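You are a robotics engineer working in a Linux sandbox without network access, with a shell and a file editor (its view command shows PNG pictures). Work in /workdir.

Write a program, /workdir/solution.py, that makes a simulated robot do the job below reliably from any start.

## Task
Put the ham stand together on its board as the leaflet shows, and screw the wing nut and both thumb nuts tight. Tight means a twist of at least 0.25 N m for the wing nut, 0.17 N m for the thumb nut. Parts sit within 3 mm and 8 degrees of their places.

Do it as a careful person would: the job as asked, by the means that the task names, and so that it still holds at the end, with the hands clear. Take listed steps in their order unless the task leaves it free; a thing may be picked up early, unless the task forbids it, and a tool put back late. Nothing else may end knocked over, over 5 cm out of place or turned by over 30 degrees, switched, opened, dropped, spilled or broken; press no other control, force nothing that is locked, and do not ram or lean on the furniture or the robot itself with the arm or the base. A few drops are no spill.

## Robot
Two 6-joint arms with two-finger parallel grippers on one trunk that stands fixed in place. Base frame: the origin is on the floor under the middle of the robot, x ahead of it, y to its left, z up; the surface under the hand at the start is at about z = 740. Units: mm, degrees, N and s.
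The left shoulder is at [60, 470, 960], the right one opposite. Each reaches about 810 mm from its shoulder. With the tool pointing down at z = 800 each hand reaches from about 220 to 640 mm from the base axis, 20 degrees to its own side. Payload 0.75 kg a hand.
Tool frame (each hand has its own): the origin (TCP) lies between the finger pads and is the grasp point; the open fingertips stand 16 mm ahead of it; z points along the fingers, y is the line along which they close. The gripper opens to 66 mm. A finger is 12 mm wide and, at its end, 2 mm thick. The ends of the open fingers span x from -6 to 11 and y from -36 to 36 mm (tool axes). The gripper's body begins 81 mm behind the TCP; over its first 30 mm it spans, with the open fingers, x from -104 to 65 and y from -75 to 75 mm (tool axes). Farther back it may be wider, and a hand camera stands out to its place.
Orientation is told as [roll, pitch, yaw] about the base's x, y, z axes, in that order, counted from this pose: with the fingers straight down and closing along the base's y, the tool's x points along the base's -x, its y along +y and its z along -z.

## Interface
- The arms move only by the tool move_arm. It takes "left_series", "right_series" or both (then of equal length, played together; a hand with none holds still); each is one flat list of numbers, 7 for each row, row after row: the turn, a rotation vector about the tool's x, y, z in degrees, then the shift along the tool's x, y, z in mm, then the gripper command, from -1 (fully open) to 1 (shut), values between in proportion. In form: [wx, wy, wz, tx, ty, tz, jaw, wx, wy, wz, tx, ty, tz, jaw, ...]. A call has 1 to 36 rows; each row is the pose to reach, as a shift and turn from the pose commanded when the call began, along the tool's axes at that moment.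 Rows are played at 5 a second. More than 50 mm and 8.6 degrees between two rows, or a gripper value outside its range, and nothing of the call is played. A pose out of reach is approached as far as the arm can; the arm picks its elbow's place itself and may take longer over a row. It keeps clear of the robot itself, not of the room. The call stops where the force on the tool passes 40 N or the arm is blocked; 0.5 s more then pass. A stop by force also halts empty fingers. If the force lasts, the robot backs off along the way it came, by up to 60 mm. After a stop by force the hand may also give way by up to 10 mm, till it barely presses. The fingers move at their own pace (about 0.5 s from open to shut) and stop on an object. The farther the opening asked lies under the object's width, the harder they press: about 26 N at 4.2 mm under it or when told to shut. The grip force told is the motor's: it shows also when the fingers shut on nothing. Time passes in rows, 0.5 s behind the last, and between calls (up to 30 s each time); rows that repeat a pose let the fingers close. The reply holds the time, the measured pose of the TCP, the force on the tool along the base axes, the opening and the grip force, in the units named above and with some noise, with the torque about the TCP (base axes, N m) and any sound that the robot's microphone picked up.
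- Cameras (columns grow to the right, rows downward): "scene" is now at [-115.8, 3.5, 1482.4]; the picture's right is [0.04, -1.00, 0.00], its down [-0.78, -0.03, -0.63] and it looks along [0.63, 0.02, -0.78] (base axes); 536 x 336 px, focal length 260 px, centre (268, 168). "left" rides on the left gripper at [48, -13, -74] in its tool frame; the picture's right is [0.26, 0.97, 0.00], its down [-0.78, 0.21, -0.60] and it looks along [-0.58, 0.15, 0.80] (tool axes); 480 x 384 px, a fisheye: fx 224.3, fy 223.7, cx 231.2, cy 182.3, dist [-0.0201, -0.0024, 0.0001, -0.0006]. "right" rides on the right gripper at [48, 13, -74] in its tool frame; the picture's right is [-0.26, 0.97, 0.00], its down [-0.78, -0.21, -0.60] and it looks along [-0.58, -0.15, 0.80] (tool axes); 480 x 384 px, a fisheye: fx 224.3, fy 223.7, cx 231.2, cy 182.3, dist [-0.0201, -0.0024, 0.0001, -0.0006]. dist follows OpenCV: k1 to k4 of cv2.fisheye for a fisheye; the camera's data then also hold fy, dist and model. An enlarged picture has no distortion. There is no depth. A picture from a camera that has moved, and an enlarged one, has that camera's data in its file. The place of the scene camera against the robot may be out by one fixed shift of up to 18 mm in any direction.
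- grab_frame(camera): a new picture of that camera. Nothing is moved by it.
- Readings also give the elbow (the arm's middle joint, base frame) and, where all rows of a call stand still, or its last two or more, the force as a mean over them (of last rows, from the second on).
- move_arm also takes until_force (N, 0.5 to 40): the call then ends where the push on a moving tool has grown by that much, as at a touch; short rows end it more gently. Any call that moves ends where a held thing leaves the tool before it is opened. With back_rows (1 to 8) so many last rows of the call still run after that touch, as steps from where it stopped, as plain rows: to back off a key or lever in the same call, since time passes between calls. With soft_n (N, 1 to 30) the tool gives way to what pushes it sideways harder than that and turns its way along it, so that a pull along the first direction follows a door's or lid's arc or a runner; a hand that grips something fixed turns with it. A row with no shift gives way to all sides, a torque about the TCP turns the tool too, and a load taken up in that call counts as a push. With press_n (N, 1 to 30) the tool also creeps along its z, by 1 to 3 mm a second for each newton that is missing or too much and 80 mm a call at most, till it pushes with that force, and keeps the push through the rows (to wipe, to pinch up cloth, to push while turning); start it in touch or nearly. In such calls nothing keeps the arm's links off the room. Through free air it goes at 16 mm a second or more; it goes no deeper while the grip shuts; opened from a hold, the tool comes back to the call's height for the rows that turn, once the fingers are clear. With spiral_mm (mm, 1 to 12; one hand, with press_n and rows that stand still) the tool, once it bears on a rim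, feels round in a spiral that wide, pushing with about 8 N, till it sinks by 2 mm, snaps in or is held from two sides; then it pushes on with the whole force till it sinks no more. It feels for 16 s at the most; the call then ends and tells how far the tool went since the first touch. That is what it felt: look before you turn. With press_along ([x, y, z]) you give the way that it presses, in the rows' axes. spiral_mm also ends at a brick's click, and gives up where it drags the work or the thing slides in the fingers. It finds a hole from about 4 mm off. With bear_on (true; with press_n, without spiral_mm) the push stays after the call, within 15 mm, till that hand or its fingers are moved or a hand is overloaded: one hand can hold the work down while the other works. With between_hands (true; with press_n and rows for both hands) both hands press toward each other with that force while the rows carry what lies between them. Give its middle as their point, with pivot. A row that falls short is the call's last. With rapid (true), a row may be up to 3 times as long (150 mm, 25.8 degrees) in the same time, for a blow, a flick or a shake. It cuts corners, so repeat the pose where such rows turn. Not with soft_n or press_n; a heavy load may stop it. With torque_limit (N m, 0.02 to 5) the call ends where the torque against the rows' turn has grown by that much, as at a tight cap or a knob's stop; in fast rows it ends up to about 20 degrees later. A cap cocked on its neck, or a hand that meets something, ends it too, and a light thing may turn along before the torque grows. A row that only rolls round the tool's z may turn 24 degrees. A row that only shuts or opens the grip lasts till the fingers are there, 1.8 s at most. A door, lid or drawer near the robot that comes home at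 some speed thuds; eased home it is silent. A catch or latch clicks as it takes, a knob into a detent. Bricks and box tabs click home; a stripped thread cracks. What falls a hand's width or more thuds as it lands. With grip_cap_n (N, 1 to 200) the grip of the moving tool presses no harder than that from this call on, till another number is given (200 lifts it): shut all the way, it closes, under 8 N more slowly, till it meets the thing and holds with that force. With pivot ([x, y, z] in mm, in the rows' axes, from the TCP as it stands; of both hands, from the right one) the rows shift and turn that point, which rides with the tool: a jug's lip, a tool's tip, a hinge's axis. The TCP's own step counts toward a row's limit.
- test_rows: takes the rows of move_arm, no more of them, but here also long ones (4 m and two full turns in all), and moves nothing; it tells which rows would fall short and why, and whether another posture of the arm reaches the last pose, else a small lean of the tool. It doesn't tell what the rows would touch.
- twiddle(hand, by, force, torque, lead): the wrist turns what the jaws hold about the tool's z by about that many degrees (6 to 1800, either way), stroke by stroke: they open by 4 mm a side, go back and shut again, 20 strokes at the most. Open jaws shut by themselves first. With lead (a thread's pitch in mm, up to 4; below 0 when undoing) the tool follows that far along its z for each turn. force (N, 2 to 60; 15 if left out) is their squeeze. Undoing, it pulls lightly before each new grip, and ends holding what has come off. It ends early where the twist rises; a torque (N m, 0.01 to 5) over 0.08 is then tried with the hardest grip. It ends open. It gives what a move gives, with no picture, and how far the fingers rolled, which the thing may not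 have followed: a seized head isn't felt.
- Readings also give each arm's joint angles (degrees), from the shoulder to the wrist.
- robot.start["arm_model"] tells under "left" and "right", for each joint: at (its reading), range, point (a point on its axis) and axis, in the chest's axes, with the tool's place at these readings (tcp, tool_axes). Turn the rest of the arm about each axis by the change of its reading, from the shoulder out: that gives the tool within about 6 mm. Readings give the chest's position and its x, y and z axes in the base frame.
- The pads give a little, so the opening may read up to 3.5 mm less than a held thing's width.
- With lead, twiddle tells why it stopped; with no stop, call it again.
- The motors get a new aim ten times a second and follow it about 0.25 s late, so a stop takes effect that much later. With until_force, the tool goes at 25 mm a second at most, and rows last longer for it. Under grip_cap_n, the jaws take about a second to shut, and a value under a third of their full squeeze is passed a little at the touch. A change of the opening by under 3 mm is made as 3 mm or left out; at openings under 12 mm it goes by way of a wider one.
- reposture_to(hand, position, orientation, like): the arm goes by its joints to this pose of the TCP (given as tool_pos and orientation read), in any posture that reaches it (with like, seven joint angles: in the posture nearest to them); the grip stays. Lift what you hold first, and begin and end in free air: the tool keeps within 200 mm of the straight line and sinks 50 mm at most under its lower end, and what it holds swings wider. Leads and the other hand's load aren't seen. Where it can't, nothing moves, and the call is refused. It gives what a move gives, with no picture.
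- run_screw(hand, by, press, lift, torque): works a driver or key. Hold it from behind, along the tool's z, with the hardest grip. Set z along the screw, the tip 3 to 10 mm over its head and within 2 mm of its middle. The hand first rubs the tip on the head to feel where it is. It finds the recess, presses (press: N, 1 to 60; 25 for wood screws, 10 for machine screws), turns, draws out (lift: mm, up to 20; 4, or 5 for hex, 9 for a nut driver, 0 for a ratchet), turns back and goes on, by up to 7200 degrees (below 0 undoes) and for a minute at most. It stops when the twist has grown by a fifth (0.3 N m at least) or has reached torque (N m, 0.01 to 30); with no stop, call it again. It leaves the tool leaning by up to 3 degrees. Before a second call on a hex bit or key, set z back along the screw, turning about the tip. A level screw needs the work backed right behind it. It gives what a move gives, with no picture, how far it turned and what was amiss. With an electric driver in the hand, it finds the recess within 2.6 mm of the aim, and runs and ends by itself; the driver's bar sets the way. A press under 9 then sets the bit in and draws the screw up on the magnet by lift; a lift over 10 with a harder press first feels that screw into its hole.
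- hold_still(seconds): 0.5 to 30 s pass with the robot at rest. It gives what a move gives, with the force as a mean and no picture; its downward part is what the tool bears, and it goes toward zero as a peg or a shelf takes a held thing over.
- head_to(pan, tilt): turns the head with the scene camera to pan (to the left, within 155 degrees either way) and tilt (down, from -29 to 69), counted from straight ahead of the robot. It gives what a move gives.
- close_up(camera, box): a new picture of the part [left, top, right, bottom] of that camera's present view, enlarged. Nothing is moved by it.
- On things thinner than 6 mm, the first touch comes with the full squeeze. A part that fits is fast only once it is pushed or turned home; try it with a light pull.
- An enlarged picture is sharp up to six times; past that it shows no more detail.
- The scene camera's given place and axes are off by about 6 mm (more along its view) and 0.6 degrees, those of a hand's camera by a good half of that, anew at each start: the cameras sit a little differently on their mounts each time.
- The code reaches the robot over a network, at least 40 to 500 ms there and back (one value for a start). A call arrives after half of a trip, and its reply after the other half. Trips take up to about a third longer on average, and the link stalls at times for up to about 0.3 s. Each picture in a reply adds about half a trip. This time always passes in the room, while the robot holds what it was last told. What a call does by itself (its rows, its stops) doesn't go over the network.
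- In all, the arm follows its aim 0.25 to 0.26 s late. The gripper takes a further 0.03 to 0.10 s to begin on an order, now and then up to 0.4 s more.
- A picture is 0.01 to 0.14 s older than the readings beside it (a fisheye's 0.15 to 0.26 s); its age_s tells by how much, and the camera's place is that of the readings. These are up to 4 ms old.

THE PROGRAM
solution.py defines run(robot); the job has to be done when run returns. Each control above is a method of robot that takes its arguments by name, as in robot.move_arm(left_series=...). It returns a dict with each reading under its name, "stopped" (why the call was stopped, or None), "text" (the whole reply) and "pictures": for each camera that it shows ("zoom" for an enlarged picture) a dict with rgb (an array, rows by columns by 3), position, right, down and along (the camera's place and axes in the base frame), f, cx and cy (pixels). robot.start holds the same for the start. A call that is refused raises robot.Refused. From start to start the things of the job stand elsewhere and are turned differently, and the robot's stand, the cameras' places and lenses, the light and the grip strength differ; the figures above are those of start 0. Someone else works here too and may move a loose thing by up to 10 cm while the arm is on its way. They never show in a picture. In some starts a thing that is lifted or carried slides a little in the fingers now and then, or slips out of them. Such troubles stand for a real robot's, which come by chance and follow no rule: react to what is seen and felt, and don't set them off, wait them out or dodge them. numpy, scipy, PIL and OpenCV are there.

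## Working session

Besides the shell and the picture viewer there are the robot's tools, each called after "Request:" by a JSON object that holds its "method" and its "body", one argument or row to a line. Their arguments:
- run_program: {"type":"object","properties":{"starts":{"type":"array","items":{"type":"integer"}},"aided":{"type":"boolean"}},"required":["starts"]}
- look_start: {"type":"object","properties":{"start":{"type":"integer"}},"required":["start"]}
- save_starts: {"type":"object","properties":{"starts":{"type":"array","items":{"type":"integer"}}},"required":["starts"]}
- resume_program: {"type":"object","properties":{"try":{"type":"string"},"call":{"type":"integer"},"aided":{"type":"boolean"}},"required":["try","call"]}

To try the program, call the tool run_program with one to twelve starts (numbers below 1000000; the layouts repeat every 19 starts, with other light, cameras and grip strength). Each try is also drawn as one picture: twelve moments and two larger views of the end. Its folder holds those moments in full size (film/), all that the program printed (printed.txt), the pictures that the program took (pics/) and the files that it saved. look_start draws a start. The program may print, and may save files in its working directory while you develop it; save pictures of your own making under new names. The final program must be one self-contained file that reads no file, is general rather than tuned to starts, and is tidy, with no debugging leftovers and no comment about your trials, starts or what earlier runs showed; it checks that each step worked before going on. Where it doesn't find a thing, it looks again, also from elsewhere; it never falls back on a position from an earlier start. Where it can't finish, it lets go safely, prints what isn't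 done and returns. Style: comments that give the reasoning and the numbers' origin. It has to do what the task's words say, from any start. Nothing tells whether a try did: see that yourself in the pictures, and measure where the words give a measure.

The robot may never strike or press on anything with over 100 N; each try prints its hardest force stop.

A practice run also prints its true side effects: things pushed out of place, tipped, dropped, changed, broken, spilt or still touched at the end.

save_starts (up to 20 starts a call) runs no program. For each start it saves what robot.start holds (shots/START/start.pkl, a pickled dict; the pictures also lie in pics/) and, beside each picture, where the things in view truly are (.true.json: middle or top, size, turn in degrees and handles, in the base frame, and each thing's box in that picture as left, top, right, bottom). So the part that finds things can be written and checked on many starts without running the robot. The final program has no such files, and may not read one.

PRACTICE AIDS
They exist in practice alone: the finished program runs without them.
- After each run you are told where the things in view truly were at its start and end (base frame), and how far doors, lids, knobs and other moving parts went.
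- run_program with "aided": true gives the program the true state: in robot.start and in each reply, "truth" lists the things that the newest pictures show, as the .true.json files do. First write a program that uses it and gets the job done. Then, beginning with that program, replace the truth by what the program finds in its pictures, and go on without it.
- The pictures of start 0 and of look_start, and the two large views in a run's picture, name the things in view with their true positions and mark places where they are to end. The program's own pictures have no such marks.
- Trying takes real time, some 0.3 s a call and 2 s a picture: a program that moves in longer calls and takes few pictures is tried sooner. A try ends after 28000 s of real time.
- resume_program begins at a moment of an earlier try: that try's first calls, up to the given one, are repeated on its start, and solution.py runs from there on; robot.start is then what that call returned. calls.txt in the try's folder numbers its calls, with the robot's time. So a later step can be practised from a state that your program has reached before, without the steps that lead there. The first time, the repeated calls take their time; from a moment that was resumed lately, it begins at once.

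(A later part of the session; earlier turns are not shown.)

```bash
cd /workdir; sed -n 520,1050p solution.py
```

```text
        self.view, self.thing = view, thing
        eye = view.camera.T[:3, 3]
        own_eye = carry(inv(thing.T), eye)
        per_mm = view.f[0] / norm(own_eye - np.vstack(thing.shape.corners).mean(0))
        points, tangents, slack = thing.shape.edges(own_eye, max(0.7, 6 / per_mm))
        shown = np.flatnonzero(view.contains(view.project(carry(thing.T, points))))
        for other in blockers:
            to_other = inv(other.T)
            grown = -0.25 if other is thing else other.veil
            shown = shown[~other.shape.hides(carry(to_other, eye), carry(to_other @ thing.T, points[shown]), grown)]
        self.points, self.tangents = points[shown], tangents[shown]
        self.noise = np.hypot(0.4, slack[shown] * per_mm)
        self.matched = np.zeros(len(shown))

    def linearise(self):
        """Pixels, edge normals, and how the pixels go with the states."""
        T, camera = self.thing.T, self.view.camera.T
        world = carry(T, self.points)
        seen = carry(inv(camera), world)
        self.uv = self.view.pixels(seen)
        by_shift = np.stack([(self.view.pixels(seen + 0.01 * axis) - self.uv) / 0.01 for axis in camera[:3, :3]], 2)
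        along = np.einsum("nij,nj->ni", by_shift, self.tangents @ T[:3, :3].T)
        self.normals = along[:, ::-1] * (1, -1) / (norm(along)[:, None] + 1e-9)
        self.by_twist = np.concatenate([by_shift, np.cross(world[:, None], by_shift)], 2)
        self.twist = self.thing.jacobian() - self.view.camera.jacobian()


def exposure(view, thing, blockers):
    """The share of a thing's edges that these blockers leave in sight."""
    return len(Sighting(view, thing, blockers + [thing]).points) / max(1, len(Sighting(view, thing, [thing]).points))


def search_edges(belief, sightings, share, beam=40):
    """Coarse to fine, try corrections along the belief's most doubtful directions, out to this share
    of its doubt. Returns the few best that differ, and by how many pixels the belief may be off."""
    scale = np.sqrt(abs(np.diag(belief.cov))) + 1e-6
    values, vectors = np.linalg.eigh(belief.cov / np.outer(scale, scale))
    root = share * scale[:, None] * vectors * np.sqrt(np.maximum(values, 0))
    some = [slice(None, None, max(1, len(s.uv) // 120)) for s in sightings]
    flows = [s.by_twist[k] @ (s.twist @ root) for s, k in zip(sightings, some)]
    stack = np.concatenate(flows).reshape(-1, len(root))
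    _, size, modes = np.linalg.svd(stack, full_matrices=False)
    size = size[:6] / np.sqrt(len(stack) / 2)       # pixels per standard deviation
    count = max(1, int((size > 1.0).sum()))
    size, modes = size[:count], modes[:count]
    flows = [(f @ modes.T).astype(np.float32) for f in flows]

    def axes(reach, limit):
        steps = [np.arange(-n, n + 1) for n in np.minimum(np.round(3.3 * size / (1.5 * reach)), limit)]
        return [s * 1.5 * reach / px for s, px in zip(steps, size)]

    reach = 2
    while np.prod([len(a) for a in axes(reach, 99)]) > 8000:
        reach *= 2
    tried = np.array(list(itertools.product(*axes(reach, 99))), np.float32)
    while True:
        total = sum(s.view.score(s.uv[k] + np.tensordot(tried, f, (1, 2)), s.normals[k], reach).sum(1)
                    for s, k, f in zip(sightings, some, flows))
        merit = total / (len(stack) / 2) - STRAIN_COST * (tried ** 2).sum(1)
        tried = tried[np.argsort(-merit)[:beam]]
        if reach == 1:
            break
        reach //= 2
        around = np.array(list(itertools.product(*axes(reach, 1))), np.float32)
        tried = np.unique((tried[:, None] + around).reshape(-1, count).round(4), axis=0)
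    chosen = []
    for trial in tried:
        if len(chosen) < 3 and all(norm((trial - other) * size) > 3 for other in chosen):
            chosen.append(trial)
    return [root @ modes.T @ trial for trial in chosen], size[0]


def draw_to_edges(belief, prior, change, sight):
    """From a first guess at the prior's correction, draw the edge points to the picture's edges,
    ever more choosily. Returns the correction, the doubt left, the sightings, and the strain."""
    eye = np.eye(len(change))
    for k, blur in enumerate((4, 3, 2.2, 1.6, 1.2, 0.9, 0.6, 0.5, 0.5)):
        belief.restore(prior, change)
        if k in (0, 4):
            sightings = sight()
        information, pull = 0 * eye, 0 * change
        for s in sightings:
            s.linearise()
            width = np.hypot(s.noise, blur)[:, None]
            offset, strength = s.view.crossings(s.uv, s.normals, int(min(14, 3 * width.max())))
            match = strength * np.exp(-0.5 * (offset / width) ** 2)
            total = match.sum(1) + 1e-9
            miss = (match * offset).sum(1) / total
            # Neighbouring points share their errors, so many count no more than 40.
            weight = total / (total + 0.3) / width[:, 0] ** 2 * min(1.0, 40 / len(miss))
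            rows = np.einsum("ni,nij->nj", s.normals, s.by_twist)
            information += s.twist.T @ (rows.T * weight) @ rows @ s.twist
            pull += s.twist.T @ (rows.T @ (weight * miss))
            s.matched = np.minimum(1.0, 1.5 * match.max(1))
        posterior = np.linalg.solve(eye + prior[1] @ information, prior[1])
        pull += information @ change
        change = posterior @ pull
    strain = change @ (pull - information @ change)     # in the prior's standard deviations, squared
    return change, (posterior + posterior.T) / 2, sightings, strain


def fit_edges(belief, views, things, blockers):
    """Update the belief from views. Returns the support: the share of the edge points at which the
    pictures show an edge. A fit gains nothing by hiding most of the points that were expected.
    Edges side by side can hold a fit one edge off, so while the doubt is large the search is repeated."""
    def sight():
        found = [s for s in (Sighting(v, t, blockers) for v in views for t in things) if len(s.points) >= 8]
        for s in found:
            s.linearise()
        return found

    prior = belief.save()
    expected = max(18, 0.7 * sum(len(s.points) for s in sight()))
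    best, support, about, doubt = -np.inf, 0.0, np.zeros(len(prior[1])), prior[1]
    for share in (1.0, 0.4, 0.15):
        belief.restore(prior, about)
        sightings = sight()
        guesses, pixels = search_edges(belief, sightings, share) if sightings else ([], 0)
        for guess in [about + guess for guess in guesses]:
            change, posterior, sightings, strain = draw_to_edges(belief, prior, guess, sight)
            matched = sum(s.matched.sum() for s in sightings) / max(expected, sum(len(s.points) for s in sightings))
            if matched - STRAIN_COST * strain > best + 0.01:
                best, support, about, doubt = matched - STRAIN_COST * strain, matched, change, posterior
        if pixels < 6 or best > 0.85:
            break
    belief.restore(prior, about)
    belief.cov = doubt
    return support


# ---------------------------------------------------------------------------
# The things on the table, and finding them
# ---------------------------------------------------------------------------
TABLE_AREA = (190, 700), (-660, 700)    # x and y: what the two hands can reach of it


class Thing(Frame):
    def __init__(self, belief, kind):
        super().__init__(belief, flat(), np.zeros(6))
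        self.kind, self.shape, self.name = kind, kind.shape, kind.name
        self.found = False
        self.origin = None      # where it lay before a hand last fetched it

    @property
    def middle(self):
        return carry(self.T, UP * min(self.kind.height, 60) / 2)

    def jostle(self, xy, z, tilt, yaw):
        """Add doubt, as in spread(), along level axes under its centre, however it lies."""
        half = UP * self.kind.height / 2
        about = pose(carry(self.value, half) - half * self.value[2, 2])
        self.loosen(spread(xy, z, tilt, yaw * bool(self.kind.period or is_fallen(self.T))), about)


class Body:
    """Something that only hides or is in the way."""

    def __init__(self, T, shape, veil=0.0):
        self.T, self.shape, self.veil = T, shape, veil


def stitch(whole, tiles):
    """One large picture from enlarged ones, each brought to the exposure of the whole view."""
    def mapping(p, f, cx, cy):
        k = f / p["f"]
        return np.array([[k, 0, cx - 0.5 - k * (p["cx"] - 0.5)], [0, k, cy - 0.5 - k * (p["cy"] - 0.5)]])

    f = min(p["f"] for p in tiles)
    first = np.min([-np.array([p["cx"], p["cy"]]) * f / p["f"] for p in tiles], axis=0)
    last = np.max([(p["rgb"].shape[1::-1] - np.array([p["cx"], p["cy"]])) * f / p["f"] for p in tiles], axis=0)
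    size = (last - first).astype(int)
    rgb = np.zeros((size[1], size[0], 3), np.float32)
    for p in tiles:
        same = cv2.warpAffine(whole["rgb"], mapping(whole, p["f"], p["cx"], p["cy"]), p["rgb"].shape[1::-1],
                              borderMode=cv2.BORDER_REPLICATE)
        matched = (p["rgb"] * same.mean((0, 1)) / p["rgb"].mean((0, 1))).astype(np.float32)
        cv2.warpAffine(matched, mapping(p, f, *-first), tuple(size), rgb, cv2.INTER_LINEAR, cv2.BORDER_TRANSPARENT)
    return dict(tiles[0], rgb=rgb, f=f, cx=-first[0], cy=-first[1])


def table_grid(step):
    (x0, x1), (y0, y1) = TABLE_AREA
    x, y = np.mgrid[x0:x1:step, y0:y1:step]
    return np.dstack([x, y, np.full(x.shape, TABLE_Z)])


class Table:
    def __init__(self, belief):
        self.belief = belief
        self.board, *self.trays = (Thing(belief, kind) for kind in (BOARD, TRAY, TRAY))
        self.upright, self.arm, self.dish, self.cradle, self.yoke, self.bar, self.wing_nut, *self.nuts = (
            Thing(belief, kind)
            for kind in (UPRIGHT, ARM, DISH, CRADLE, YOKE, BAR, WING_NUT, THUMB_NUT, THUMB_NUT))
        # Large things first: what they cover and hide is then known for the small ones.
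        self.things = [m for m in belief.members if isinstance(m, Thing)]
        self.bare, self.edge = None, TABLE_AREA[0][0]
        self.clutter, self.holder = [], []      # the yoke's holder counts once the yoke has left it

    @property
    def known(self):
        return [t for t in self.things if t.found]

    def ground(self, points):
        """The height of what there is to stand on at these places."""
        z = np.full(len(points), TABLE_Z)
        for thing, half, top in [(t, (116, 96), TRAY_FLOOR) for t in self.trays] + [(self.board, (220, 75), BOARD_TOP)]:
            if thing.found:
                z[(abs(carry(inv(thing.T), points)[:, :2]) < half).all(1)] = TABLE_Z + top
        return z

    def tints(self, view):
        """Brightness, redness and yellowness of each pixel against the table's, as
        logarithms. Light and colour cast cancel out of them."""
        points = table_grid(12).reshape(-1, 3)
        uv = view.project(points[self.ground(points) == TABLE_Z])
        samples = view.colour(uv[view.contains(uv)]) + 5
        wood = samples[samples[:, 0] / samples[:, 2] > 1.4]     # the trays and the floor are greyer
        wood = wood if len(wood) > 20 else samples
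        ratio = np.log((view.rgb + 5) / np.median(wood[wood[:, 0] >= np.median(wood[:, 0]) * 0.7], axis=0))
        return np.dstack([ratio.mean(2), ratio[..., 0] - ratio[..., 1], ratio[..., 1] - ratio[..., 2]])

    @staticmethod
    def covered(view, things):
        """The pixels that these things cover."""
        mask = np.zeros(view.size[::-1], np.uint8)
        for thing in things:
            for corners in thing.shape.corners:
                uv = view.project(carry(thing.T, corners))
                cv2.fillConvexPoly(mask, cv2.convexHull(np.clip(uv, -2000, 4000).round().astype(np.int32)), 1)
        return mask > 0

    def beside_rim(self, points, within):
        near = np.zeros(len(points), bool)
        for tray in self.trays:
            if tray.found:
                near |= abs((abs(carry(inv(tray.T), points)[:, :2]) - (117, 97)).max(1)) < within
        return near

    def candidates(self, view, thing, likeness, step, falls):
        """Up to 40 poses at which both the colour and the outline of the thing show:
        upright anywhere, or, if falls are given, toppled in those ways near its last place."""
        kind, eye = thing.kind, view.camera.T[:3, 3]
        places = table_grid(step).reshape(-1, 3)
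        places[:, 2] = self.ground(places)
        uv = view.project(places + UP * kind.probes[:, 2].mean())
        keep = view.contains(uv)
        if kind in (TRAY, BOARD):
            keep &= places[:, 2] == TABLE_Z
        if kind.is_small:       # it is all edges: plain places can be left out
            keep &= sample(cv2.blur(view.response(0).max(0), (15, 15)), uv) > 0.12
        for other in self.known + (self.clutter if kind.is_small else []):
            keep &= other.shape.distance(carry(inv(other.T), places + 7 * UP)) > 0
        places = places[keep]
        if falls:
            near = places[norm((places - thing.T[:3, 3])[:, :2]) < 170]
            stances = [(flat(yaw=yaw) @ T, near) for T in falls
                       for yaw in np.arange(0, 2 * np.pi, 1.3 * step / norm(carry(T, kind.corners)[:, :2]).max())]
        else:
            stances = [(flat(z=HOLDER_FLOOR * (kind is YOKE), yaw=yaw), places)
                       for yaw in np.arange(0, kind.period + 1e-6, step / kind.radius)]
        if kind.is_small and not falls:     # it may also lean on a tray's rim
            leaning = places[self.beside_rim(places, kind.radius + 3)]
            stances += [(flat(yaw=yaw) @ kind.resting((0, 25, 0)), leaning) for yaw in np.arange(24) * 15 * DEG]
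        results = []
        for turn, places in stances:
            colour = sample(likeness, view.project(places[:, None] + carry(turn, kind.probes))).mean(1)
            likely = np.flatnonzero(colour > 0.25)
            bands = places[likely, 1] // 250    # within a band the same edges face the camera
            for band in np.unique(bands):
                some = likely[bands == band]
                own_eye = carry(inv(turn), eye - places[some].mean(0))
                points, tangents, _ = kind.shape.edges(own_eye, kind.radius / 8)
                shown = ~kind.shape.hides(own_eye, points, -0.25)
                points, tangents = carry(turn, points[shown]), tangents[shown] @ turn[:3, :3].T
                typical = places[some].mean(0) + points
                along = view.project(typical + tangents) - view.project(typical)
                reach = int(np.clip(0.6 * step * np.median(norm(along)), 1, 10))
                outline = view.score(view.project(places[some, None] + points), along[:, ::-1] * (1, -1), reach)
                merit = outline.mean(1) * (1 + colour[some])
                results += [(merit[k], shifted(turn, places[some[k]])) for k in np.argsort(-merit)[:12]]
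        chosen, ends = [], kind.radius * np.array([(1, 0, 0), (0, 0, 1)])
        for _, T in sorted(results, key=lambda r: -r[0]):
            if len(chosen) < 40 and all(norm(carry(T, ends) - carry(U, ends)).max() > 2.5 * step for U in chosen):
                chosen.append(T)
        return chosen

    def suppose(self, view, thing, T, step):
        """Let the thing be where the view shows the pose T, give or take a step."""
        thing.put(T, np.zeros(6))
        if is_fallen(T):
            z, tilt = thing.kind.radius / 10, 7
        elif any(norm(body.T[:3, 3] - T[:3, 3]) < 40 for body in self.holder):     # it may stand on top of that
            z, tilt = 12, 1
        elif thing.kind.radius < 50 and self.beside_rim(T[None, :3, 3], thing.kind.radius + 3)[0]:
            z, tilt = 0.6, 4
        else:
            z, tilt = 0.4, 0.2
        thing.jostle(40, z, tilt, step / thing.kind.radius / DEG)
        across = np.linalg.svd([T[:3, 3] - view.camera.T[:3, 3]])[2][1:]
        twist = thing.jacobian() - view.camera.jacobian()
        self.belief.measure(across @ motion_of(T[:3, 3]) @ twist, np.zeros(2), [0.7 * step] * 2)

    def matches(self, view, thing, tints, blockers, falls):
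        """Search the whole view for a thing. Sets the belief to each pose in turn at which
        it seems to show, and yields. The likeliest come first."""
        kind, others = thing.kind, self.known + list(blockers)
        likeness = np.exp(-0.5 * (((tints - kind.tint) / kind.tint_spread) ** 2).sum(2)).astype(np.float32)
        if view.camera.parent:      # to a hand's camera, straight above it, a flat top may mirror the lamp
            likeness[view.rgb.max(2) > 240] = 0.6
        standing = [t for t in others if t not in self.trays and t is not self.board]
        likeness[self.covered(view, standing)] = 0.25
        step = np.clip(kind.radius / 10, 2.5, 12.0)
        before, fits, offered = self.belief.save(), [], []
        candidates = self.candidates(view, thing, likeness, step, falls)
        for k, T in enumerate(candidates, 1):
            self.suppose(view, thing, T, step)
            support = fit_edges(self.belief, [view], [thing], others + [thing])
            colour = sample(likeness, view.project(carry(thing.T, kind.probes))).mean()
            quality = support * min(1.0, 0.6 + 0.8 * colour) * min(1.0, 0.6 + 0.6 * exposure(view, thing, others))
            fits.append((quality, self.belief.save()))
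            fits.sort(key=lambda fit: fit[0])
            # A faint thing may rank behind many strong edges, so a poor fit waits till all are tried.
            least = 0.48 if k == len(candidates) else 0.65 if k >= (14 if falls else 6) else np.inf
            while fits and fits[-1][0] > least:
                self.belief.restore(fits.pop()[1])
                if all(max(gap(thing.T, other)) > 5 for other in offered):
                    offered.append(thing.T)
                    yield
            self.belief.restore(before)

    def map_ground(self, view, tints):
        """Where the table is bare, where its near edge is, and what else stands on it."""
        grid = table_grid(5)
        uv = view.project(grid)
        light, red, yellow = np.moveaxis(sample(cv2.blur(tints, (3, 3)), uv), -1, 0)
        wood = (light > -0.55) & (abs(red) < 0.08) & (abs(yellow) < 0.12) & view.contains(uv)
        self.bare = cv2.distanceTransform(np.pad(wood, 1).astype(np.uint8), cv2.DIST_L2, 5)[1:-1, 1:-1] * 5
        middle = abs(grid[0, :, 1]) < 150
        self.edge = grid[int(np.median((wood & (light > -0.3))[:, middle].argmax(0))), 0, 0] + 2
        # Pale things behind the work rise from where they meet the table: behind the board
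        # the leaflet (265 high), beside it the wash basket (80 high).
        pale = (yellow < -0.13) & (light > -0.9) & ~sample(self.covered(view, self.known), uv)
        pale = cv2.morphologyEx(pale.astype(np.uint8), cv2.MORPH_OPEN, np.ones((5, 5), np.uint8)) > 0
        pale &= np.cumsum(wood, axis=0) > 8     # with table before it, unlike the floor beside
        wall = Shape()
        for first in range(0, grid.shape[1], 8):
            foot = grid[:, first:first + 8][pale[:, first:first + 8]]
            if len(foot):
                x, y = foot[:, 0].min(), foot[foot[:, 0] < foot[:, 0].min() + 150, 1]
                height = 270 if abs(y.mean() - self.board.T[1, 3]) < 290 else 82
                wall.box((x - 8, x + 150), (y.min() - 10, y.max() + 10), (TABLE_Z, TABLE_Z + height))
        self.clutter = [Body(np.eye(4), wall)] if wall.solids else []

    def free_places(self, room):
        """Places on the bare table or a tray's floor with so much level room about them."""
        places = table_grid(5)[::3, ::3].reshape(-1, 3)
        places[:, 2] = self.ground(places)
        on_table = (places[:, 2] == TABLE_Z) & (self.bare[::3, ::3].ravel() > room)
        on_tray = (places[:, 2] == TABLE_Z + TRAY_FLOOR) & ~self.beside_rim(places, room + 3)
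        return places[on_table | on_tray]

    def is_level(self, points):
        """Whether the ground under all these points is of one height, off the rims and the edge."""
        return np.ptp(self.ground(points)) == 0 and not self.beside_rim(points, 8).any() and points[:, 0].min() > self.edge + 10


def sample(image, uv):
    u, v = np.moveaxis(np.clip(np.round(uv), 0, np.array(image.shape[1::-1]) - 1).astype(int), -1, 0)
    return image[v, u]


# ---------------------------------------------------------------------------
# The arms. Link lengths and limits are those of robot.start["arm_model"].
# ---------------------------------------------------------------------------
AXES = np.array([(0, 0, 1), (0, 1, 0), (0, 1, 0), (1, 0, 0), (0, 1, 0), (1, 0, 0)], float)
LINKS = np.array([(0, 0, 0), (0, 0, 0), (59.55, 0, 300), (200, 0, 0), (100, 0, 0), (104.7, 0, 0)])
FLANGE_TO_TCP = pose((95.05, 0, 0), rot((0, 90 * DEG, 0)))
UPPER_ARM, FOREARM, WRIST_TO_TCP = norm(LINKS[2]), 300.0, 199.75
# Kept off the stops, off the stretched elbow (-79) and off the straight wrist (0).
LOWEST, HIGHEST = np.radians([(-120, -95, -62, -150, 12, -170), (120, 64, 82, 150, 120, 170)])
DOWN = np.diag([-1.0, 1.0, -1.0])   # the tool's axes at orientation [0, 0, 0]
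FULL_OPENING, FINGERTIP = 66.0, 15.6
PAD_X = 3.5     # the middle of the fingertips lies so far off the tool's z axis
# Measured by moving each joint to and fro: it stops short of its aim by FRICTION
# and hangs beyond it by SAG.
FRICTION = np.radians([0.28, 0.58, 0.38, 0.13, 0.1, 0.27])
SAG = np.radians([0.0, 0.35, 0.1, 0.0, 0.1, 0.0])
WIND_BACK = np.radians([0.6, 0.8, 0.7, 0.8, 0.8, 1.2])     # enough to take up each joint's slack
JOINT_PACE = np.radians([3.5, 3.5, 3.5, 6, 6, 7])          # in one row of a free move


def chain(shoulder, q):
    """The frames of the six links, then the tool's."""
    frames = [pose(shoulder)]
    for axis, link, angle in zip(AXES, LINKS, q):
        frames.append(frames[-1] @ pose(link, rot(axis * angle)))
    return frames[1:] + [frames[-1] @ FLANGE_TO_TCP]


def joint_angles(shoulder, T):
    """The joint angles for a tool pose, elbow up. Out of reach gives the stretched arm."""
    wrist = T[:3, 3] - WRIST_TO_TCP * T[:3, 2] - shoulder
    d, offset = norm(wrist), np.arctan2(LINKS[2, 0], LINKS[2, 2])
    at_shoulder = np.arccos(np.clip((UPPER_ARM ** 2 + d ** 2 - FOREARM ** 2) / (2 * UPPER_ARM * d), -1, 1))
    at_elbow = np.arccos(np.clip((UPPER_ARM ** 2 + FOREARM ** 2 - d ** 2) / (2 * UPPER_ARM * FOREARM), -1, 1))
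    q0 = np.arctan2(wrist[1], wrist[0])
    q1 = np.pi / 2 - np.arctan2(wrist[2], norm(wrist[:2])) - at_shoulder - offset
    q2 = np.pi / 2 + offset - at_elbow
    M = (rot(UP * q0) @ rot((0, q1 + q2, 0))).T @ T[:3, :3] @ FLANGE_TO_TCP[:3, :3].T
    return np.array([q0, q1, q2, np.arctan2(M[1, 0], -M[2, 0]), np.arccos(np.clip(M[0, 0], -1, 1)),
                     np.arctan2(M[0, 1], M[0, 2])])


def joint_margin(q):
    return min((q - LOWEST).min(), (HIGHEST - q).min())


def joint_line(start, goal, fineness=1):
    n = int(fineness * (abs(goal - start) / JOINT_PACE).max()) + 1
    return [start + (goal - start) * (k + 1) / n for k in range(n)]


def finger_corners(opening, side, depths):
    """A finger is a wedge; these slopes were fitted to its outline in the hand's camera."""
    return [(x, side * (opening / 2 + y), FINGERTIP - d)
            for d in depths for x in (-1.3 - 0.34 * d, 9.0 + 0.185 * d) for y in (0.088 * d - 0.06, 1.21 + 0.467 * d)]


def fingertips_shape(opening):
    s = Shape()
    for side in (-1, 1):
        corners = finger_corners(opening, side, (0, 24))
        s.solid(corners)
        for a, b in ((0, 2), (2, 3), (0, 4), (3, 7)):   # the edges of its outline
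            s.line(corners[a], corners[b], 0.15)
    return s


# The gripper's body as boxes in the tool's axes: rail, hand camera, bracket, motor.
GRIPPER_BOXES = (((-34, 34), (-75, 75), (-120, -81)), ((34, 62), (-26, 26), (-125, -62)),
                 ((-104, -34), (-28, 28), (-150, -81)), ((-30, 30), (-30, 30), (-200, -120)))


def gripper_shape(opening):
    s = Shape()
    for side in (-1, 1):
        s.solid(finger_corners(opening, side, (0, 55)))
        s.box((-18, 18), side * (opening / 2 + np.array([0, 28])), (-81, FINGERTIP - 55))
    for box in GRIPPER_BOXES[:1] + GRIPPER_BOXES[2:]:
        s.box(*box)
    return s


class Trouble(Exception):
    """A step didn't work out; it may on another try."""


class Stopped(Trouble):
    """A move ended early: the arm met something, or lost what it held."""


class Hand:
    """An arm as a frame of the belief. Its states are the errors of its joint readings:
    a fixed offset, a give under its own weight, and a rest that changes as it moves."""
    OFFSET = np.radians([1.5, 0.8, 0.8, 3.2, 2.2, 3.0])
    GIVE = np.radians([0.4, 0.4])
    REST = np.radians([0.1, 0.1, 0.12, 0.25, 0.25, 0.3])

    def __init__(self, robot, belief, side):
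        self.robot, self.side, self.sign = robot, side, 1 if side == "left" else -1
        start = robot.start
        self.shoulder = np.add(start["chest position"], start["arm_model"][side]["point"][1])
        self.value, self.q, self.known_pose = np.zeros(14), None, (None, None)
        belief.enrol(self, np.r_[self.OFFSET, self.GIVE, self.REST])
        self.read(start)
        # The errors turn the tool by degrees, but shift the fingertips by some millimetres only.
        belief.measure(motion_of(self.T[:3, 3]) @ self.jacobian(), np.zeros(3), (7, 7, 4))
        self.aim, self.way = self.reading, np.zeros(6)
        self.opening, self.shut = FULL_OPENING, False
        self.held, self.transfer = None, None
        self.trusted = False    # whether its errors have been learnt, with no cause for doubt since
        self.shunned = []       # tool poses at which a grip went wrong
        self.mount = inv(self.reading) @ camera_pose(start["pictures"][side])
        self.camera = Frame(belief, self.mount, spread(2.5, 3.4, 0.35, 0.35), parent=self)
        self.fingers, self.gripper = (Frame(belief, np.eye(4), np.zeros(6), parent=self) for _ in range(2))
        self.lens = View(start["pictures"][side], self.camera)

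    def nudge(self, d):
        self.value = self.value + d

    def mistrust(self, share):
        self.belief.fade(self.at[:6], 1.0, share * self.OFFSET)

    def error_basis(self, q):
        """How the joints' errors follow from the states; the give goes with each lever."""
        fore = np.cos(q[1] + q[2])
        levers = np.zeros((6, 2))
        levers[1, 0], levers[2, 1] = 0.6 * fore + 0.8 * np.sin(q[1] + 0.2), fore
        return np.c_[np.eye(6), levers, np.eye(6)]

    @property
    def true_q(self):
        return self.q + self.error_basis(self.q) @ self.value

    @property
    def T(self):
        key = (self.q.tobytes(), self.value.tobytes())
        if key != self.known_pose[0]:
            self.known_pose = key, chain(self.shoulder, self.true_q)[-1]
        return self.known_pose[1]

    def jacobian(self):
        frames = chain(self.shoulder, self.true_q)
        turns = np.array([F[:3, :3] @ axis for F, axis in zip(frames, AXES)])
        twists = np.c_[np.cross([F[:3, 3] for F in frames[:6]], turns), turns].T
        J = np.zeros((6, len(self.belief.cov)))
        J[:, self.at] = twists @ self.error_basis(self.q)
        return J

    def joints_for(self, T):
        """What the joints will read when the tool truly is at T."""
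        q = joint_angles(self.shoulder, T)
        return q - self.error_basis(q) @ self.value

    def read(self, reply):
        turn = Rotation.from_euler("xyz", reply[self.side + "_orientation"], degrees=True).as_matrix()
        self.width, self.upthrust = reply[self.side + "_grip_width"], reply[self.side + "_ft_force"][2]
        self.take_reading(pose(reply[self.side + "_tool_pos"], turn @ DOWN))

    def take_reading(self, T):
        q = joint_angles(self.shoulder, T)
```

```bash
cd /workdir; sed -n 1050,1540p solution.py
```

```text
        q = joint_angles(self.shoulder, T)
        if self.q is not None:      # the rest is new after a move of some 30 degrees
            keep = np.exp(-(abs(q - self.q) + 0.3 * abs(q - self.q).max()) / (30 * DEG))
            self.belief.fade(self.at[8:], keep, self.REST * np.sqrt(1 - keep ** 2))
            self.value = np.r_[self.value[:8], self.value[8:] * keep]
        self.reading, self.q = T, q

    def bodies(self):
        """What of this arm may hide things from a camera."""
        frames, forearm = chain(self.shoulder, self.true_q), Shape()
        forearm.box((-30, 320), (-32, 32), (-32, 32))
        self.gripper.shape, self.gripper.veil = gripper_shape(self.width), 1.5
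        return [self.gripper, Body(frames[2], forearm, 5.0)]

    # --- Motion. The robot doesn't tell its aim, so it is tracked here. ---
    def aims_along(self, path):
        """Aims that lead each joint by its friction, in the way that it moves."""
        aims, last = [], self.q
        for q in path:
            moving = abs(q - last) > 0.1 * DEG
            self.way, last = np.where(moving, np.sign(q - last), self.way), np.where(moving, q, last)
            aims.append(chain(self.shoulder, q + self.way * FRICTION - SAG)[-1])
        return aims

    def downward(self, T):
        """The way that each joint turns as the tool sinks from this pose."""
        return np.where(self.joints_for(shifted(T, -UP)) >= self.joints_for(T), 1.0, -1.0)

    def aim_at_rest(self, way):
        """The aim that has just brought the joints here, each in this way."""
        return chain(self.shoulder, self.q + way * FRICTION - SAG)[-1]

    def rows_through(self, aims, pace):
        """Fill in rows so that none is longer than pace mm or pace / 5 degrees."""
        rows, last = [], self.aim
        for aim in aims:
            mm, degrees = gap(last, aim)
            n = int(max(mm / pace, degrees / min(8.0, 1 + pace / 5))) + 1
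            rows += [between(last, aim, (k + 1) / n) for k in range(n)]
            last = aim
        return rows

    @property
    def jaw(self):
        return 1.0 if self.shut else 1 - 2 * self.opening / FULL_OPENING

    def series(self, rows):
        steps = [inv(self.aim) @ row for row in rows]
        return [float(x) for D in steps for x in (*rotvec(D) / DEG, *D[:3, 3], self.jaw)]

    def account(self, reply, aim):
        """Take in the reply to a move toward this aim; a stop puts the aim where the tool is."""
        self.read(reply)
        self.aim = self.reading if reply["stopped"] else aim
        if reply["stopped"]:
            self.way = np.zeros(6)

    def anchor(self, share=1.0):
        """At rest in free air the aim leads the reading by the friction: let the tracked aim
        agree with that. Whatever a move fell short by is thus made up for in the next."""
        self.aim = between(self.aim, self.aim_at_rest(self.way), share)

    def play(self, aims, pace=30.0, **options):
        return play_together({self: aims}, pace, **options)

    def work_jaws(self, shut):
        self.shut = shut
        try:
            self.play([self.aim] * 2)
        except Stopped:     # a stop halts the fingers, too
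            self.play([self.aim] * 2)

    def grip(self):
        self.work_jaws(True)

    def release(self):
        self.work_jaws(False)

    def relax(self):
        """Aim at where the tool is, with no lead: it then pushes on nothing and stays put."""
        self.way = np.zeros(6)
        self.play(self.aims_along([self.q]))

    def roll(self, degrees, pace=23.0, shift=(0, 0, 0), pivot=0.0, **options):
        """Shift the aim, then turn the tool by pace degrees in a row, about a line that lies
        pivot mm off its z axis. Returns whether the call ended at the torque limit."""
        turns = np.linspace(0, degrees, int(abs(degrees) / pace) + 2)
        first = pose(self.aim[:3, :3].T @ shift)
        steps = [(turn, first @ flat(pivot, yaw=turn * DEG) @ flat(-pivot)) for turn in (*turns, degrees)]
        series = [float(x) for turn, D in steps for x in (0, 0, turn, *D[:3, 3], self.jaw)]
        reply = self.robot.move_arm(**{self.side + "_series": series}, **options)
        self.account(reply, self.aim @ steps[-1][1])
        if reply["stopped"]:
            self.relax()
        return "torque" in (reply["stopped"] or "")

    def follow(self, way):
        """Go through these true joint angles, halting at each so as not to cut the corner."""
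        path = [q for a, b in zip(way, way[1:]) for q in joint_line(a, b) + [b]]
        self.play(self.aims_along([q - self.error_basis(q) @ self.value for q in path + path[-1:]]), 48.0)
        self.anchor()

    def line(self, start, goal, step):
        n = int(max(gap(start, goal)[0] / step, gap(start, goal)[1] / 5)) + 1
        return [self.joints_for(between(start, goal, (k + 1) / n)) for k in range(n)]

    def glide(self, goal, pace=15.0, start=None, **options):
        """Move the tool along a straight line."""
        path = self.line(self.T if start is None else start, goal, 0.9 * pace)
        return self.play(self.aims_along(path), pace, **options)

    def sink(self, depth, pace, **options):
        """Lower the aim straight down. No joint is led anew, so none jumps sideways."""
        return self.play([shifted(self.aim, UP * -depth)], pace, **options)

    def touch_down(self, height):
        """Sink by about height, until the tool trails its aim by 3.5 mm: a push of some 5 N.
        After a lift the aim first has to cross the joints' friction, which is no touch."""
        start = self.T[2, 3] + np.clip(self.aim[2, 3] - self.aim_at_rest(self.downward(self.T))[2, 3], 0, 8)
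        aimed = 0.0
        for step in [start - self.T[2, 3] + height + 3.0] + [3.0] * 6:
            self.sink(step, 4.0)
            aimed += step
            if aimed - (start - self.T[2, 3]) > 3.5:
                return
        raise Trouble("nothing met the hand on its way down")

    def lift(self, height):
        self.glide(shifted(self.T, UP * height), 8.0)
        self.anchor()

    def arrive(self, goal, rise=0.0, tolerance=0.6, tries=4):
        """Come down to a pose exactly, from rise mm above it.

        Friction leaves a plain move some millimetres off, but the same approach repeats to
        half a millimetre if every joint comes from the same side. So the joints are wound
        back, the approach is rehearsed, and what it missed by is added to the next."""
        top, way = shifted(goal, UP * rise), self.downward(goal)
        for attempt in range(tries):
            over = self.joints_for(top)
            path = self.line(self.T, top, 12)[:-1] if gap(self.T, top)[0] > 12 else []
            path += [over - way * WIND_BACK * share for share in (1, 1, 0.67, 0.33, 0)]
            aims = self.aims_along(path + (self.line(top, goal, 6) if rise else []))
            self.play(aims + aims[-1:], 20.0)
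            if self.T[2, 3] - goal[2, 3] > 3 and self.upthrust > 9:     # in free air it reads under 5 N
                raise Stopped("something is in the way")
            miss = self.miss(goal)
            self.anchor(1.0 if miss > 2 else 0.5)   # half of a small miss is mere scatter
            if miss < tolerance:
                break
        return miss

    def miss(self, goal):
        """How far the fingertips, or the underside of what they hold, are off their place. Less
        counts where the jaws will centre a thing anyway, and in the height of a part over its pins."""
        point = self.held.value[:3, 3] if self.held else UP * FINGERTIP
        off = carry(self.T, point) - carry(goal, point)
        off = off * (1, 1, 0.3) if self.held else off @ goal[:3, :3] * (1, 0.6, 0.8)
        return norm(off) + 0.2 * gap(self.T, goal)[1]


def play_together(aims, pace, **options):
    """Play the hands' aims, in as many calls as it takes. Returns the last reply."""
    rows = {hand: hand.rows_through(poses, pace) for hand, poses in aims.items()}
    count = max(map(len, rows.values()))
    rows = {hand: r + r[-1:] * (count - len(r)) for hand, r in rows.items()}
    done = 0
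    while done < count:
        n = 1   # a call has 36 rows at most, and its turns must stay under a half turn
        while n < min(36, count - done) and all(gap(h.aim, r[done + n])[1] < 165 for h, r in rows.items()):
            n += 1
        series = {hand.side + "_series": hand.series(r[done:done + n]) for hand, r in rows.items()}
        reply = next(iter(aims)).robot.move_arm(**series, **options)
        done += n
        for hand, r in rows.items():
            hand.account(reply, r[done - 1])
        if reply["stopped"]:
            raise Stopped(reply["stopped"])
    return reply


# ---------------------------------------------------------------------------
# Keeping clear: points on the arm against the solids of everything else
# ---------------------------------------------------------------------------
def points_on_box(xs, ys, zs, step):
    axes = [np.linspace(min(a), max(a), int(abs(a[1] - a[0]) / step) + 2) for a in (xs, ys, zs)]
    points = np.array(list(itertools.product(*axes)))
    return points[((points == points.min(0)) | (points == points.max(0))).any(1)]


@functools.lru_cache(maxsize=64)
def points_on_shape(shape, step):
    """Points along every line between two corners of each solid."""
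    points = []
    for corners in shape.corners:
        for a, b in itertools.combinations(corners, 2):
            points += list(np.linspace(a, b, int(norm(a - b) / step) + 2))
    points = np.array(points)
    return points[np.unique((points / (0.7 * step)).round(), axis=0, return_index=True)[1]]


BODY_POINTS = np.vstack([points_on_box(*box, 18) for box in GRIPPER_BOXES])


def gripper_spheres(opening):
    """Centres in the tool's axes and radii. The body keeps 6 mm more room than the fingers."""
    fingers = np.vstack([finger_corners(opening, side, (0, 4, 9, 15, 22, 30, 40, 50, 62, 75)) for side in (-1, 1)])
    fingers[:, 0] = np.clip(fingers[:, 0], -18, 18)
    fingers[:, 1] = np.clip(fingers[:, 1], -opening / 2 - 28, opening / 2 + 28)
    fingers = np.vstack([fingers, fingers * (0, 1, 1) + (PAD_X, 0, 0)])
    return np.vstack([fingers, BODY_POINTS]), np.r_[np.zeros(len(fingers)), np.full(len(BODY_POINTS), 6.0)]


def robot_body(shoulder):
    """The table, the arm's own foot, and the robot's deck with the room that test_rows keeps about it."""
    s = Shape()
    s.box((-500, 1500), (-1500, 1500), (0, TABLE_Z))
    s.box((-500, 172), (-700, 700), (0, 846))
    s.post(*shoulder[:2], (835, 900), 100, slack=0)
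    s.post(*shoulder[:2], (900, 1020), 65, slack=0)
    return Body(np.eye(4), s)


class Room:
    """What one arm, with this opening and this load, has to keep clear of."""

    def __init__(self, hand, bodies, opening, load=None):
        self.hand = hand
        self.points, self.radii = gripper_spheres(opening)
        if load is not None:
            self.points, self.radii = np.vstack([self.points, load]), np.r_[self.radii, np.zeros(len(load))]
        self.solids = []
        for body in [robot_body(hand.shoulder)] + list(bodies):
            for planes, corners in zip(body.shape.solids, body.shape.corners):
                corners = carry(body.T, corners)
                self.solids.append((planes @ inv(body.T), corners.min(0), corners.max(0)))
        self.low, self.high = (np.array([s[k] for s in self.solids]) for k in (1, 2))

    def gaps(self, q, within=30.0):
        """The room left toward each solid that is near, at these true joint angles."""
        frames = chain(self.hand.shoulder, q)
        forearm = carry(frames[2], np.outer(np.arange(50, 301, 25), (1, 0, 0)))
        points = np.vstack([carry(frames[-1], self.points), forearm])
        radii = np.r_[self.radii, np.full(len(forearm), 40.0)]
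        near = (self.low < points.max(0) + 40 + within).all(1) & (self.high > points.min(0) - 40 - within).all(1)
        gaps = [within]
        for k in np.flatnonzero(near):
            planes, low, high = self.solids[k]
            outside = norm(np.maximum(0, np.maximum(low - points, points - high))) - radii
            some = outside < within
            if some.any():
                by_planes = (points[some] @ planes[:, :3].T + planes[:, 3]).max(1) - radii[some]
                gaps.append(np.where(outside[some] + radii[some] > 0, np.maximum(by_planes, outside[some]), by_planes).min())
        return np.array(gaps)

    def crowding(self, T, rise):
        """The cost of coming down to a tool pose from rise mm above it; infinite on a touch."""
        cost = 0.0
        for lift in np.linspace(0, rise, int(rise / 35) + 2):
            gaps = self.gaps(joint_angles(self.hand.shoulder, shifted(T, UP * lift)), within=15.0)
            if gaps.min() < 0.7:
                return np.inf
            cost = max(cost, (6 / (gaps + 1) - 6 / 16).sum())
        return cost

    def route(self, start, goal, margin, scatter=0):
        """Joint angles from start to goal by way of raised and drawn-in poses, and of so many
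        poses scattered about those; or None."""
        shoulder, nodes = self.hand.shoulder, [start, goal]
        for q in (start, goal):
            T = chain(shoulder, q)[-1]
            inward = (shoulder - T[:3, 3]) * (1, 1, 0)
            for share, z in itertools.product((0, 0.07, 0.2, 0.45), (T[2, 3] + 30, T[2, 3] + 80, 980, 1060, 1140)):
                if z > T[2, 3] - 40:
                    nodes.append(joint_angles(shoulder, shifted(T, inward * share + UP * (z - T[2, 3]))))
            nodes += [joint_angles(shoulder, T @ pose(UP * -back)) for back in (40, 80)]
        random = np.random.default_rng(scatter)
        nodes += [np.clip(q + random.normal(0, 2.5 * JOINT_PACE), LOWEST + DEG, HIGHEST - DEG)
                  for q in random.choice(nodes, scatter)]
        nodes = nodes[:2] + [q for q in nodes[2:] if joint_margin(q) > 0 and self.gaps(q).min() > margin]
        at_ends = [self.gaps(q).min() for q in (start, goal)]
        cost = norm((np.array(nodes)[:, None] - nodes) * (3, 3, 2, 1, 1, 0.5)) + 0.15
        cost[1], cost[:, 0] = np.inf, np.inf
        clear = set()

        def is_clear(a, b):
            path = joint_line(nodes[a], nodes[b], 1.6)
            for k in sorted(range(len(path)), key=lambda k: k % 4):
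                # Next to a tight end the way need be no wider than it is there.
                needed = min(margin, *(room - 1 + abs(path[k] - q).max() / DEG for room, q in zip(at_ends, (start, goal))))
                if self.gaps(path[k], margin + 1).min() < needed:
                    return False
            return True

        while True:
            total, before = dijkstra(np.where(np.isinf(cost), 0, cost), indices=0, return_predecessors=True)
            if np.isinf(total[1]):
                return None
            way = [1]
            while way[0]:
                way.insert(0, before[way[0]])
            for edge in zip(way, way[1:]):
                if edge not in clear and not is_clear(*edge):
                    cost[edge] = np.inf
                    break
                clear.add(edge)
            else:
                return [nodes[k] for k in way]


# ---------------------------------------------------------------------------
# Grips. The jaws always close level; the tool may lean about that line.
# ---------------------------------------------------------------------------
HOVER = 12.0            # a part is aimed from so far above what it is to meet
LOOK_HEIGHT = 30.0      # the hand looks at a thing from so far above the end of its way


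class Grip:
    def __init__(self, point, closing, width, lean, beyond, top, cost=0.0, pad_x=PAD_X, skew=0):
        """The pads meet the part at point, with the fingertips so far beyond it. There the
        part reaches up to top. A tool that comes askew by some degrees squares the part up."""
        R = rot(UP * (closing - 90) * DEG) @ DOWN @ rot((0, lean * DEG, 0))
        self.contact = np.array([pad_x, 0, FINGERTIP - beyond])
        self.pose = pose(np.array(point) - R @ self.contact, R)
        tips = carry(self.pose, finger_corners(width, 1, [0]))
        self.pose = shifted(self.pose, UP * max(0.0, 2.5 - tips[:, 2].min()))     # a leaning finger dips one corner
        self.skew = pose(self.contact, rot((skew * DEG, 0, 0))) @ pose(-self.contact)
        self.width, self.lean = width, lean
        self.opening = min(FULL_OPENING, max(width + 14, 30))
        self.rise = top + 8 - carry(self.pose, UP * FINGERTIP)[2]   # lifts the fingers clear of the part
        # A positive lean puts the hand's camera on top, where it sees what lies below.
        self.cost = cost + abs(lean) / (25 if lean > 0 else 12)

    def onto(self, T):
        """The tool's pose as it takes a part that lies at T."""
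        return T @ self.pose @ self.skew

    def can_close(self, tool, bodies):
        """Whether the fingertips meet nothing else, such as a tray's rim, on their way to the part."""
        points = carry(tool, [corner for opening in np.arange(self.width, self.opening, 3)
                              for side in (-1, 1) for corner in finger_corners(opening, side, (0, 4))])
        return all(body.shape.distance(carry(inv(body.T), points)).min() > 0.3 for body in bodies)

    def dearer(self, by, opening=None):
        twin = copy.copy(self)
        twin.cost, twin.opening = self.cost + by, opening or self.opening
        return twin


def grips(points, closings, width, leans, beyond, top, **more):
    found = [Grip(p, c, width, lean, beyond, top, **more) for p in points for c in closings for lean in leans]
    return found + [g.dearer(1.0, width + 8) for g in found if width + 8 < g.opening]     # for tight places


def askew(point, width, beyond, top):
    """Grips across a long part that keep the gripper's body off whatever stands beside it."""
    return [g for skew in (-11, 11) for g in grips([point], ACROSS, width, [0], beyond, top, cost=3.0, skew=skew)]


NUT_X = 2.5     # a nut is held near the tool's axis, but well off the pads' edge
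ALONG, ACROSS, ALL_ROUND = (0, 180), (90, 270), range(0, 360, 15)
SLIGHT, STEEP = (0, 12, -12, 24, -24, 36), (0, 15, 30, 45, 55, 65, 75, -20, -40)
GRIPS = {
    CRADLE: grips([(0, 21, 16), (0, -21, 16)], ALONG, 44, SLIGHT, 8, 34)
    + grips([(31, 0, 7), (-31, 0, 7)], ACROSS, 24, SLIGHT, 4, 20, cost=1.0),
    DISH: grips([(0, 0, 19)], ALL_ROUND, 58, SLIGHT, 9, 20),
    UPRIGHT: grips([(0, 0, 122)], ACROSS, 40, STEEP, 14, 152) + grips([(0, 0, 122)], ALONG, 50, STEEP, 14, 152, cost=0.5),
    ARM: grips([(0, 0, 11)], ACROSS, 40, SLIGHT, 8, 20) + askew((0, 0, 14), 40, 7, 26),
    WING_NUT: grips([(0, 0, 7)], ACROSS, 17, SLIGHT, 4.5, 20, pad_x=NUT_X)
    + grips([(0, 0, 10)], ACROSS, 17, SLIGHT, 2.5, 20, cost=3.0, pad_x=NUT_X)
    + grips([(0, 0, 13)], ALONG, 41, SLIGHT, 7, 20, cost=1.0)
    + grips([(16.5, 0, 13), (-16.5, 0, 13)], ACROSS, 3.2, SLIGHT + (-36,), 5, 20, cost=3.0),
    # Low on its post the yoke stays in the fingers even if it slides. From straight above they would hide it.
    YOKE: [g for z in (48, 64) for leans, cost in (((30, 45, 55, 65, 75), 0.0), ((15,), 1.5), ((0, -20, -40), 4.0))
           for g in grips([(0, 36, z), (0, -36, z)], (70, 90, 110, 250, 270, 290), 11, leans, 10, 104, cost=cost + z / 8 - 6)]
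    + grips([(0, 0, 23)], ALONG, 15, [0], 3, 30),
    BAR: grips([(0, 0, 7)], ACROSS, 20, SLIGHT, 4.5, 12)
    + grips([(-18, 0, 7), (18, 0, 7)], ACROSS, 20, SLIGHT, 4.5, 12, cost=1.5)
    + grips([(0, 0, 10)], ACROSS, 20, [0], 2.5, 12, cost=4.0)       # above a tray's rim
    + askew((0, 0, 9), 20, 4, 16),
    THUMB_NUT: grips([(0, 0, 7)], ALL_ROUND, 24, SLIGHT, 4.5, 12, pad_x=NUT_X)
    + grips([(0, 0, 10)], ALL_ROUND, 24, [0], 2.5, 12, cost=4.0, pad_x=NUT_X),
}
# The board is drawn along by the foot of its rod and by a pin.
ROD_GRIPS = [g for z in (70, 90) for g in grips([(ROD_X, 0, z)], ALL_ROUND, 8, (55, -45, -55), 17, z + 8, cost=z / 20 - 3.5)]
PIN_GRIPS = grips([(PINS_X - 35, 0, 39), (PINS_X + 35, 0, 39)], ALL_ROUND, 8, (0, 15, 30), 5.5, 46)


# A way to lie: the pose on the ground, the grips for it, and the pose in which it is set down.
Stance = collections.namedtuple("Stance", "T grips release")


def fallen(kind, tilt, points, closings, width, leans, beyond, left):
    """A part that has toppled by tilt, a rotation vector. It is taken at points in its own axes
    and turned back till only so many degrees are left, from where it tips upright by itself."""
    T = kind.resting(tilt)
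    choices = grips(carry(T, points), closings, width, leans, beyond, carry(T, kind.corners)[:, 2].max())
    for grip in choices:
        grip.pose = inv(T) @ grip.pose
    return Stance(T, choices, kind.resting(np.multiply(tilt, left / norm(tilt))))


# What slips out of the fingers may topple. It is taken near its centre of mass, or it would swing.
RIGHTING = (0, 12, -12, 24, -24, 34, -34, 44, -44)
FALLS = collections.defaultdict(list, {
    UPRIGHT: [fallen(UPRIGHT, (90, 0, 0), [(0, 0, 74)], ALONG, 50, RIGHTING, 14, left=0),
              fallen(UPRIGHT, (0, 90, 0), [(0, 0, 74)], ACROSS, 40, RIGHTING, 14, left=0)],
    YOKE: [fallen(YOKE, (0, 92, 0), [(0, 36, 46), (0, -36, 46)], ACROSS, 11, RIGHTING, 5, left=0)],
    BAR: [fallen(BAR, (90, 0, 0), [(0, 5, 6)], ACROSS, 12, SLIGHT[:3], 4, left=45)],
    THUMB_NUT: [fallen(THUMB_NUT, (90, 0, 0), [(0, 7, 6)], ACROSS, 12, SLIGHT[:3], 5, left=45)],
})


def stance_of(kind, T):
    if is_fallen(T) and FALLS[kind]:
        return max(FALLS[kind], key=lambda stance: stance.T[2, :3] @ T[2, :3])
    return Stance(np.eye(4), GRIPS[kind], np.eye(4))


def turned_variants(kind, T):
    """All poses in which the part looks as it does at T."""
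    period = kind.period or 30 * DEG
    return [T @ flat(yaw=k * period) for k in range(round(2 * np.pi / period))]


def strain(hand, T, rise):
    """The cost of the postures at a tool pose and rise mm above it; infinite out of reach."""
    margin = min(joint_margin(joint_angles(hand.shoulder, shifted(T, UP * lift))) for lift in (0, rise))
    if margin < 0:
        return np.inf
    failures = sum(mm < 3.5 and degrees < 11 for mm, degrees in (gap(T, other) for other in hand.shunned))
    return 2 * max(0.0, 1 - margin / (20 * DEG)) + 3 * failures


class Transfer:
    """A hand and a grip that take a thing to a target pose."""

    def __init__(self, cost, hand, grip, target):
        self.cost, self.hand, self.grip, self.target = cost, hand, grip, target
        self.rest = target      # how the thing will lie once it is let go
        self.to_seat, self.troubles = False, 0

    def turn(self, yaw):
        """Go along with a turn of the thing's own axes."""
        self.grip = copy.copy(self.grip)
        self.grip.pose = flat(yaw=-yaw) @ self.grip.pose

    def send_back(self, thing):
        self.target, self.rest, self.to_seat = thing.origin, thing.origin, False


def plan_transfer(hands, shape, choices, source, targets, lift, bodies):
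    """The cheapest Transfer to one of the targets, coming down from lift mm above; or None."""
    def tool(grip, T):
        return grip.onto(T) if T is source else T @ grip.pose

    options = []
    for hand in hands:
        if max(norm(T[:3, 3] - hand.shoulder) for T in (source, targets[0])) > 950:
            continue
        for grip in choices:
            first = grip.cost + strain(hand, tool(grip, source), grip.rise + LOOK_HEIGHT)
            if first < np.inf:
                options += [Transfer(first + strain(hand, tool(grip, T), max(lift, grip.rise)), hand, grip, T)
                            for T in targets]
    best, rooms, at_source = None, {}, {}

    def crowding(hand, grip, T):
        key = hand, grip.opening, id(T)
        if key not in rooms:
            rooms[key] = Room(hand, bodies + [Body(T, shape)], grip.opening)
        cost = rooms[key].crowding(tool(grip, T), grip.rise + LOOK_HEIGHT)
        return cost if cost < np.inf and grip.can_close(tool(grip, T), bodies) else np.inf

    for option in sorted(options, key=lambda o: o.cost):
        limit = best.cost if best else np.inf
        if option.cost + 1.0 >= limit:      # the ground under the fingertips alone costs that much
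            break
        key = option.hand, option.grip
        if key not in at_source:
            at_source[key] = crowding(*key, source)
        option.cost += at_source[key]
        if option.cost < limit:
            option.cost += crowding(*key, option.target)
            best = option if option.cost < limit else best
    return best


def vantage(room, point, distance, bearing=0.0):
    """A tool pose from which the hand's camera sees a point from above and from about
    this distance; bearing turns the line of sight from the arm's own direction."""
```

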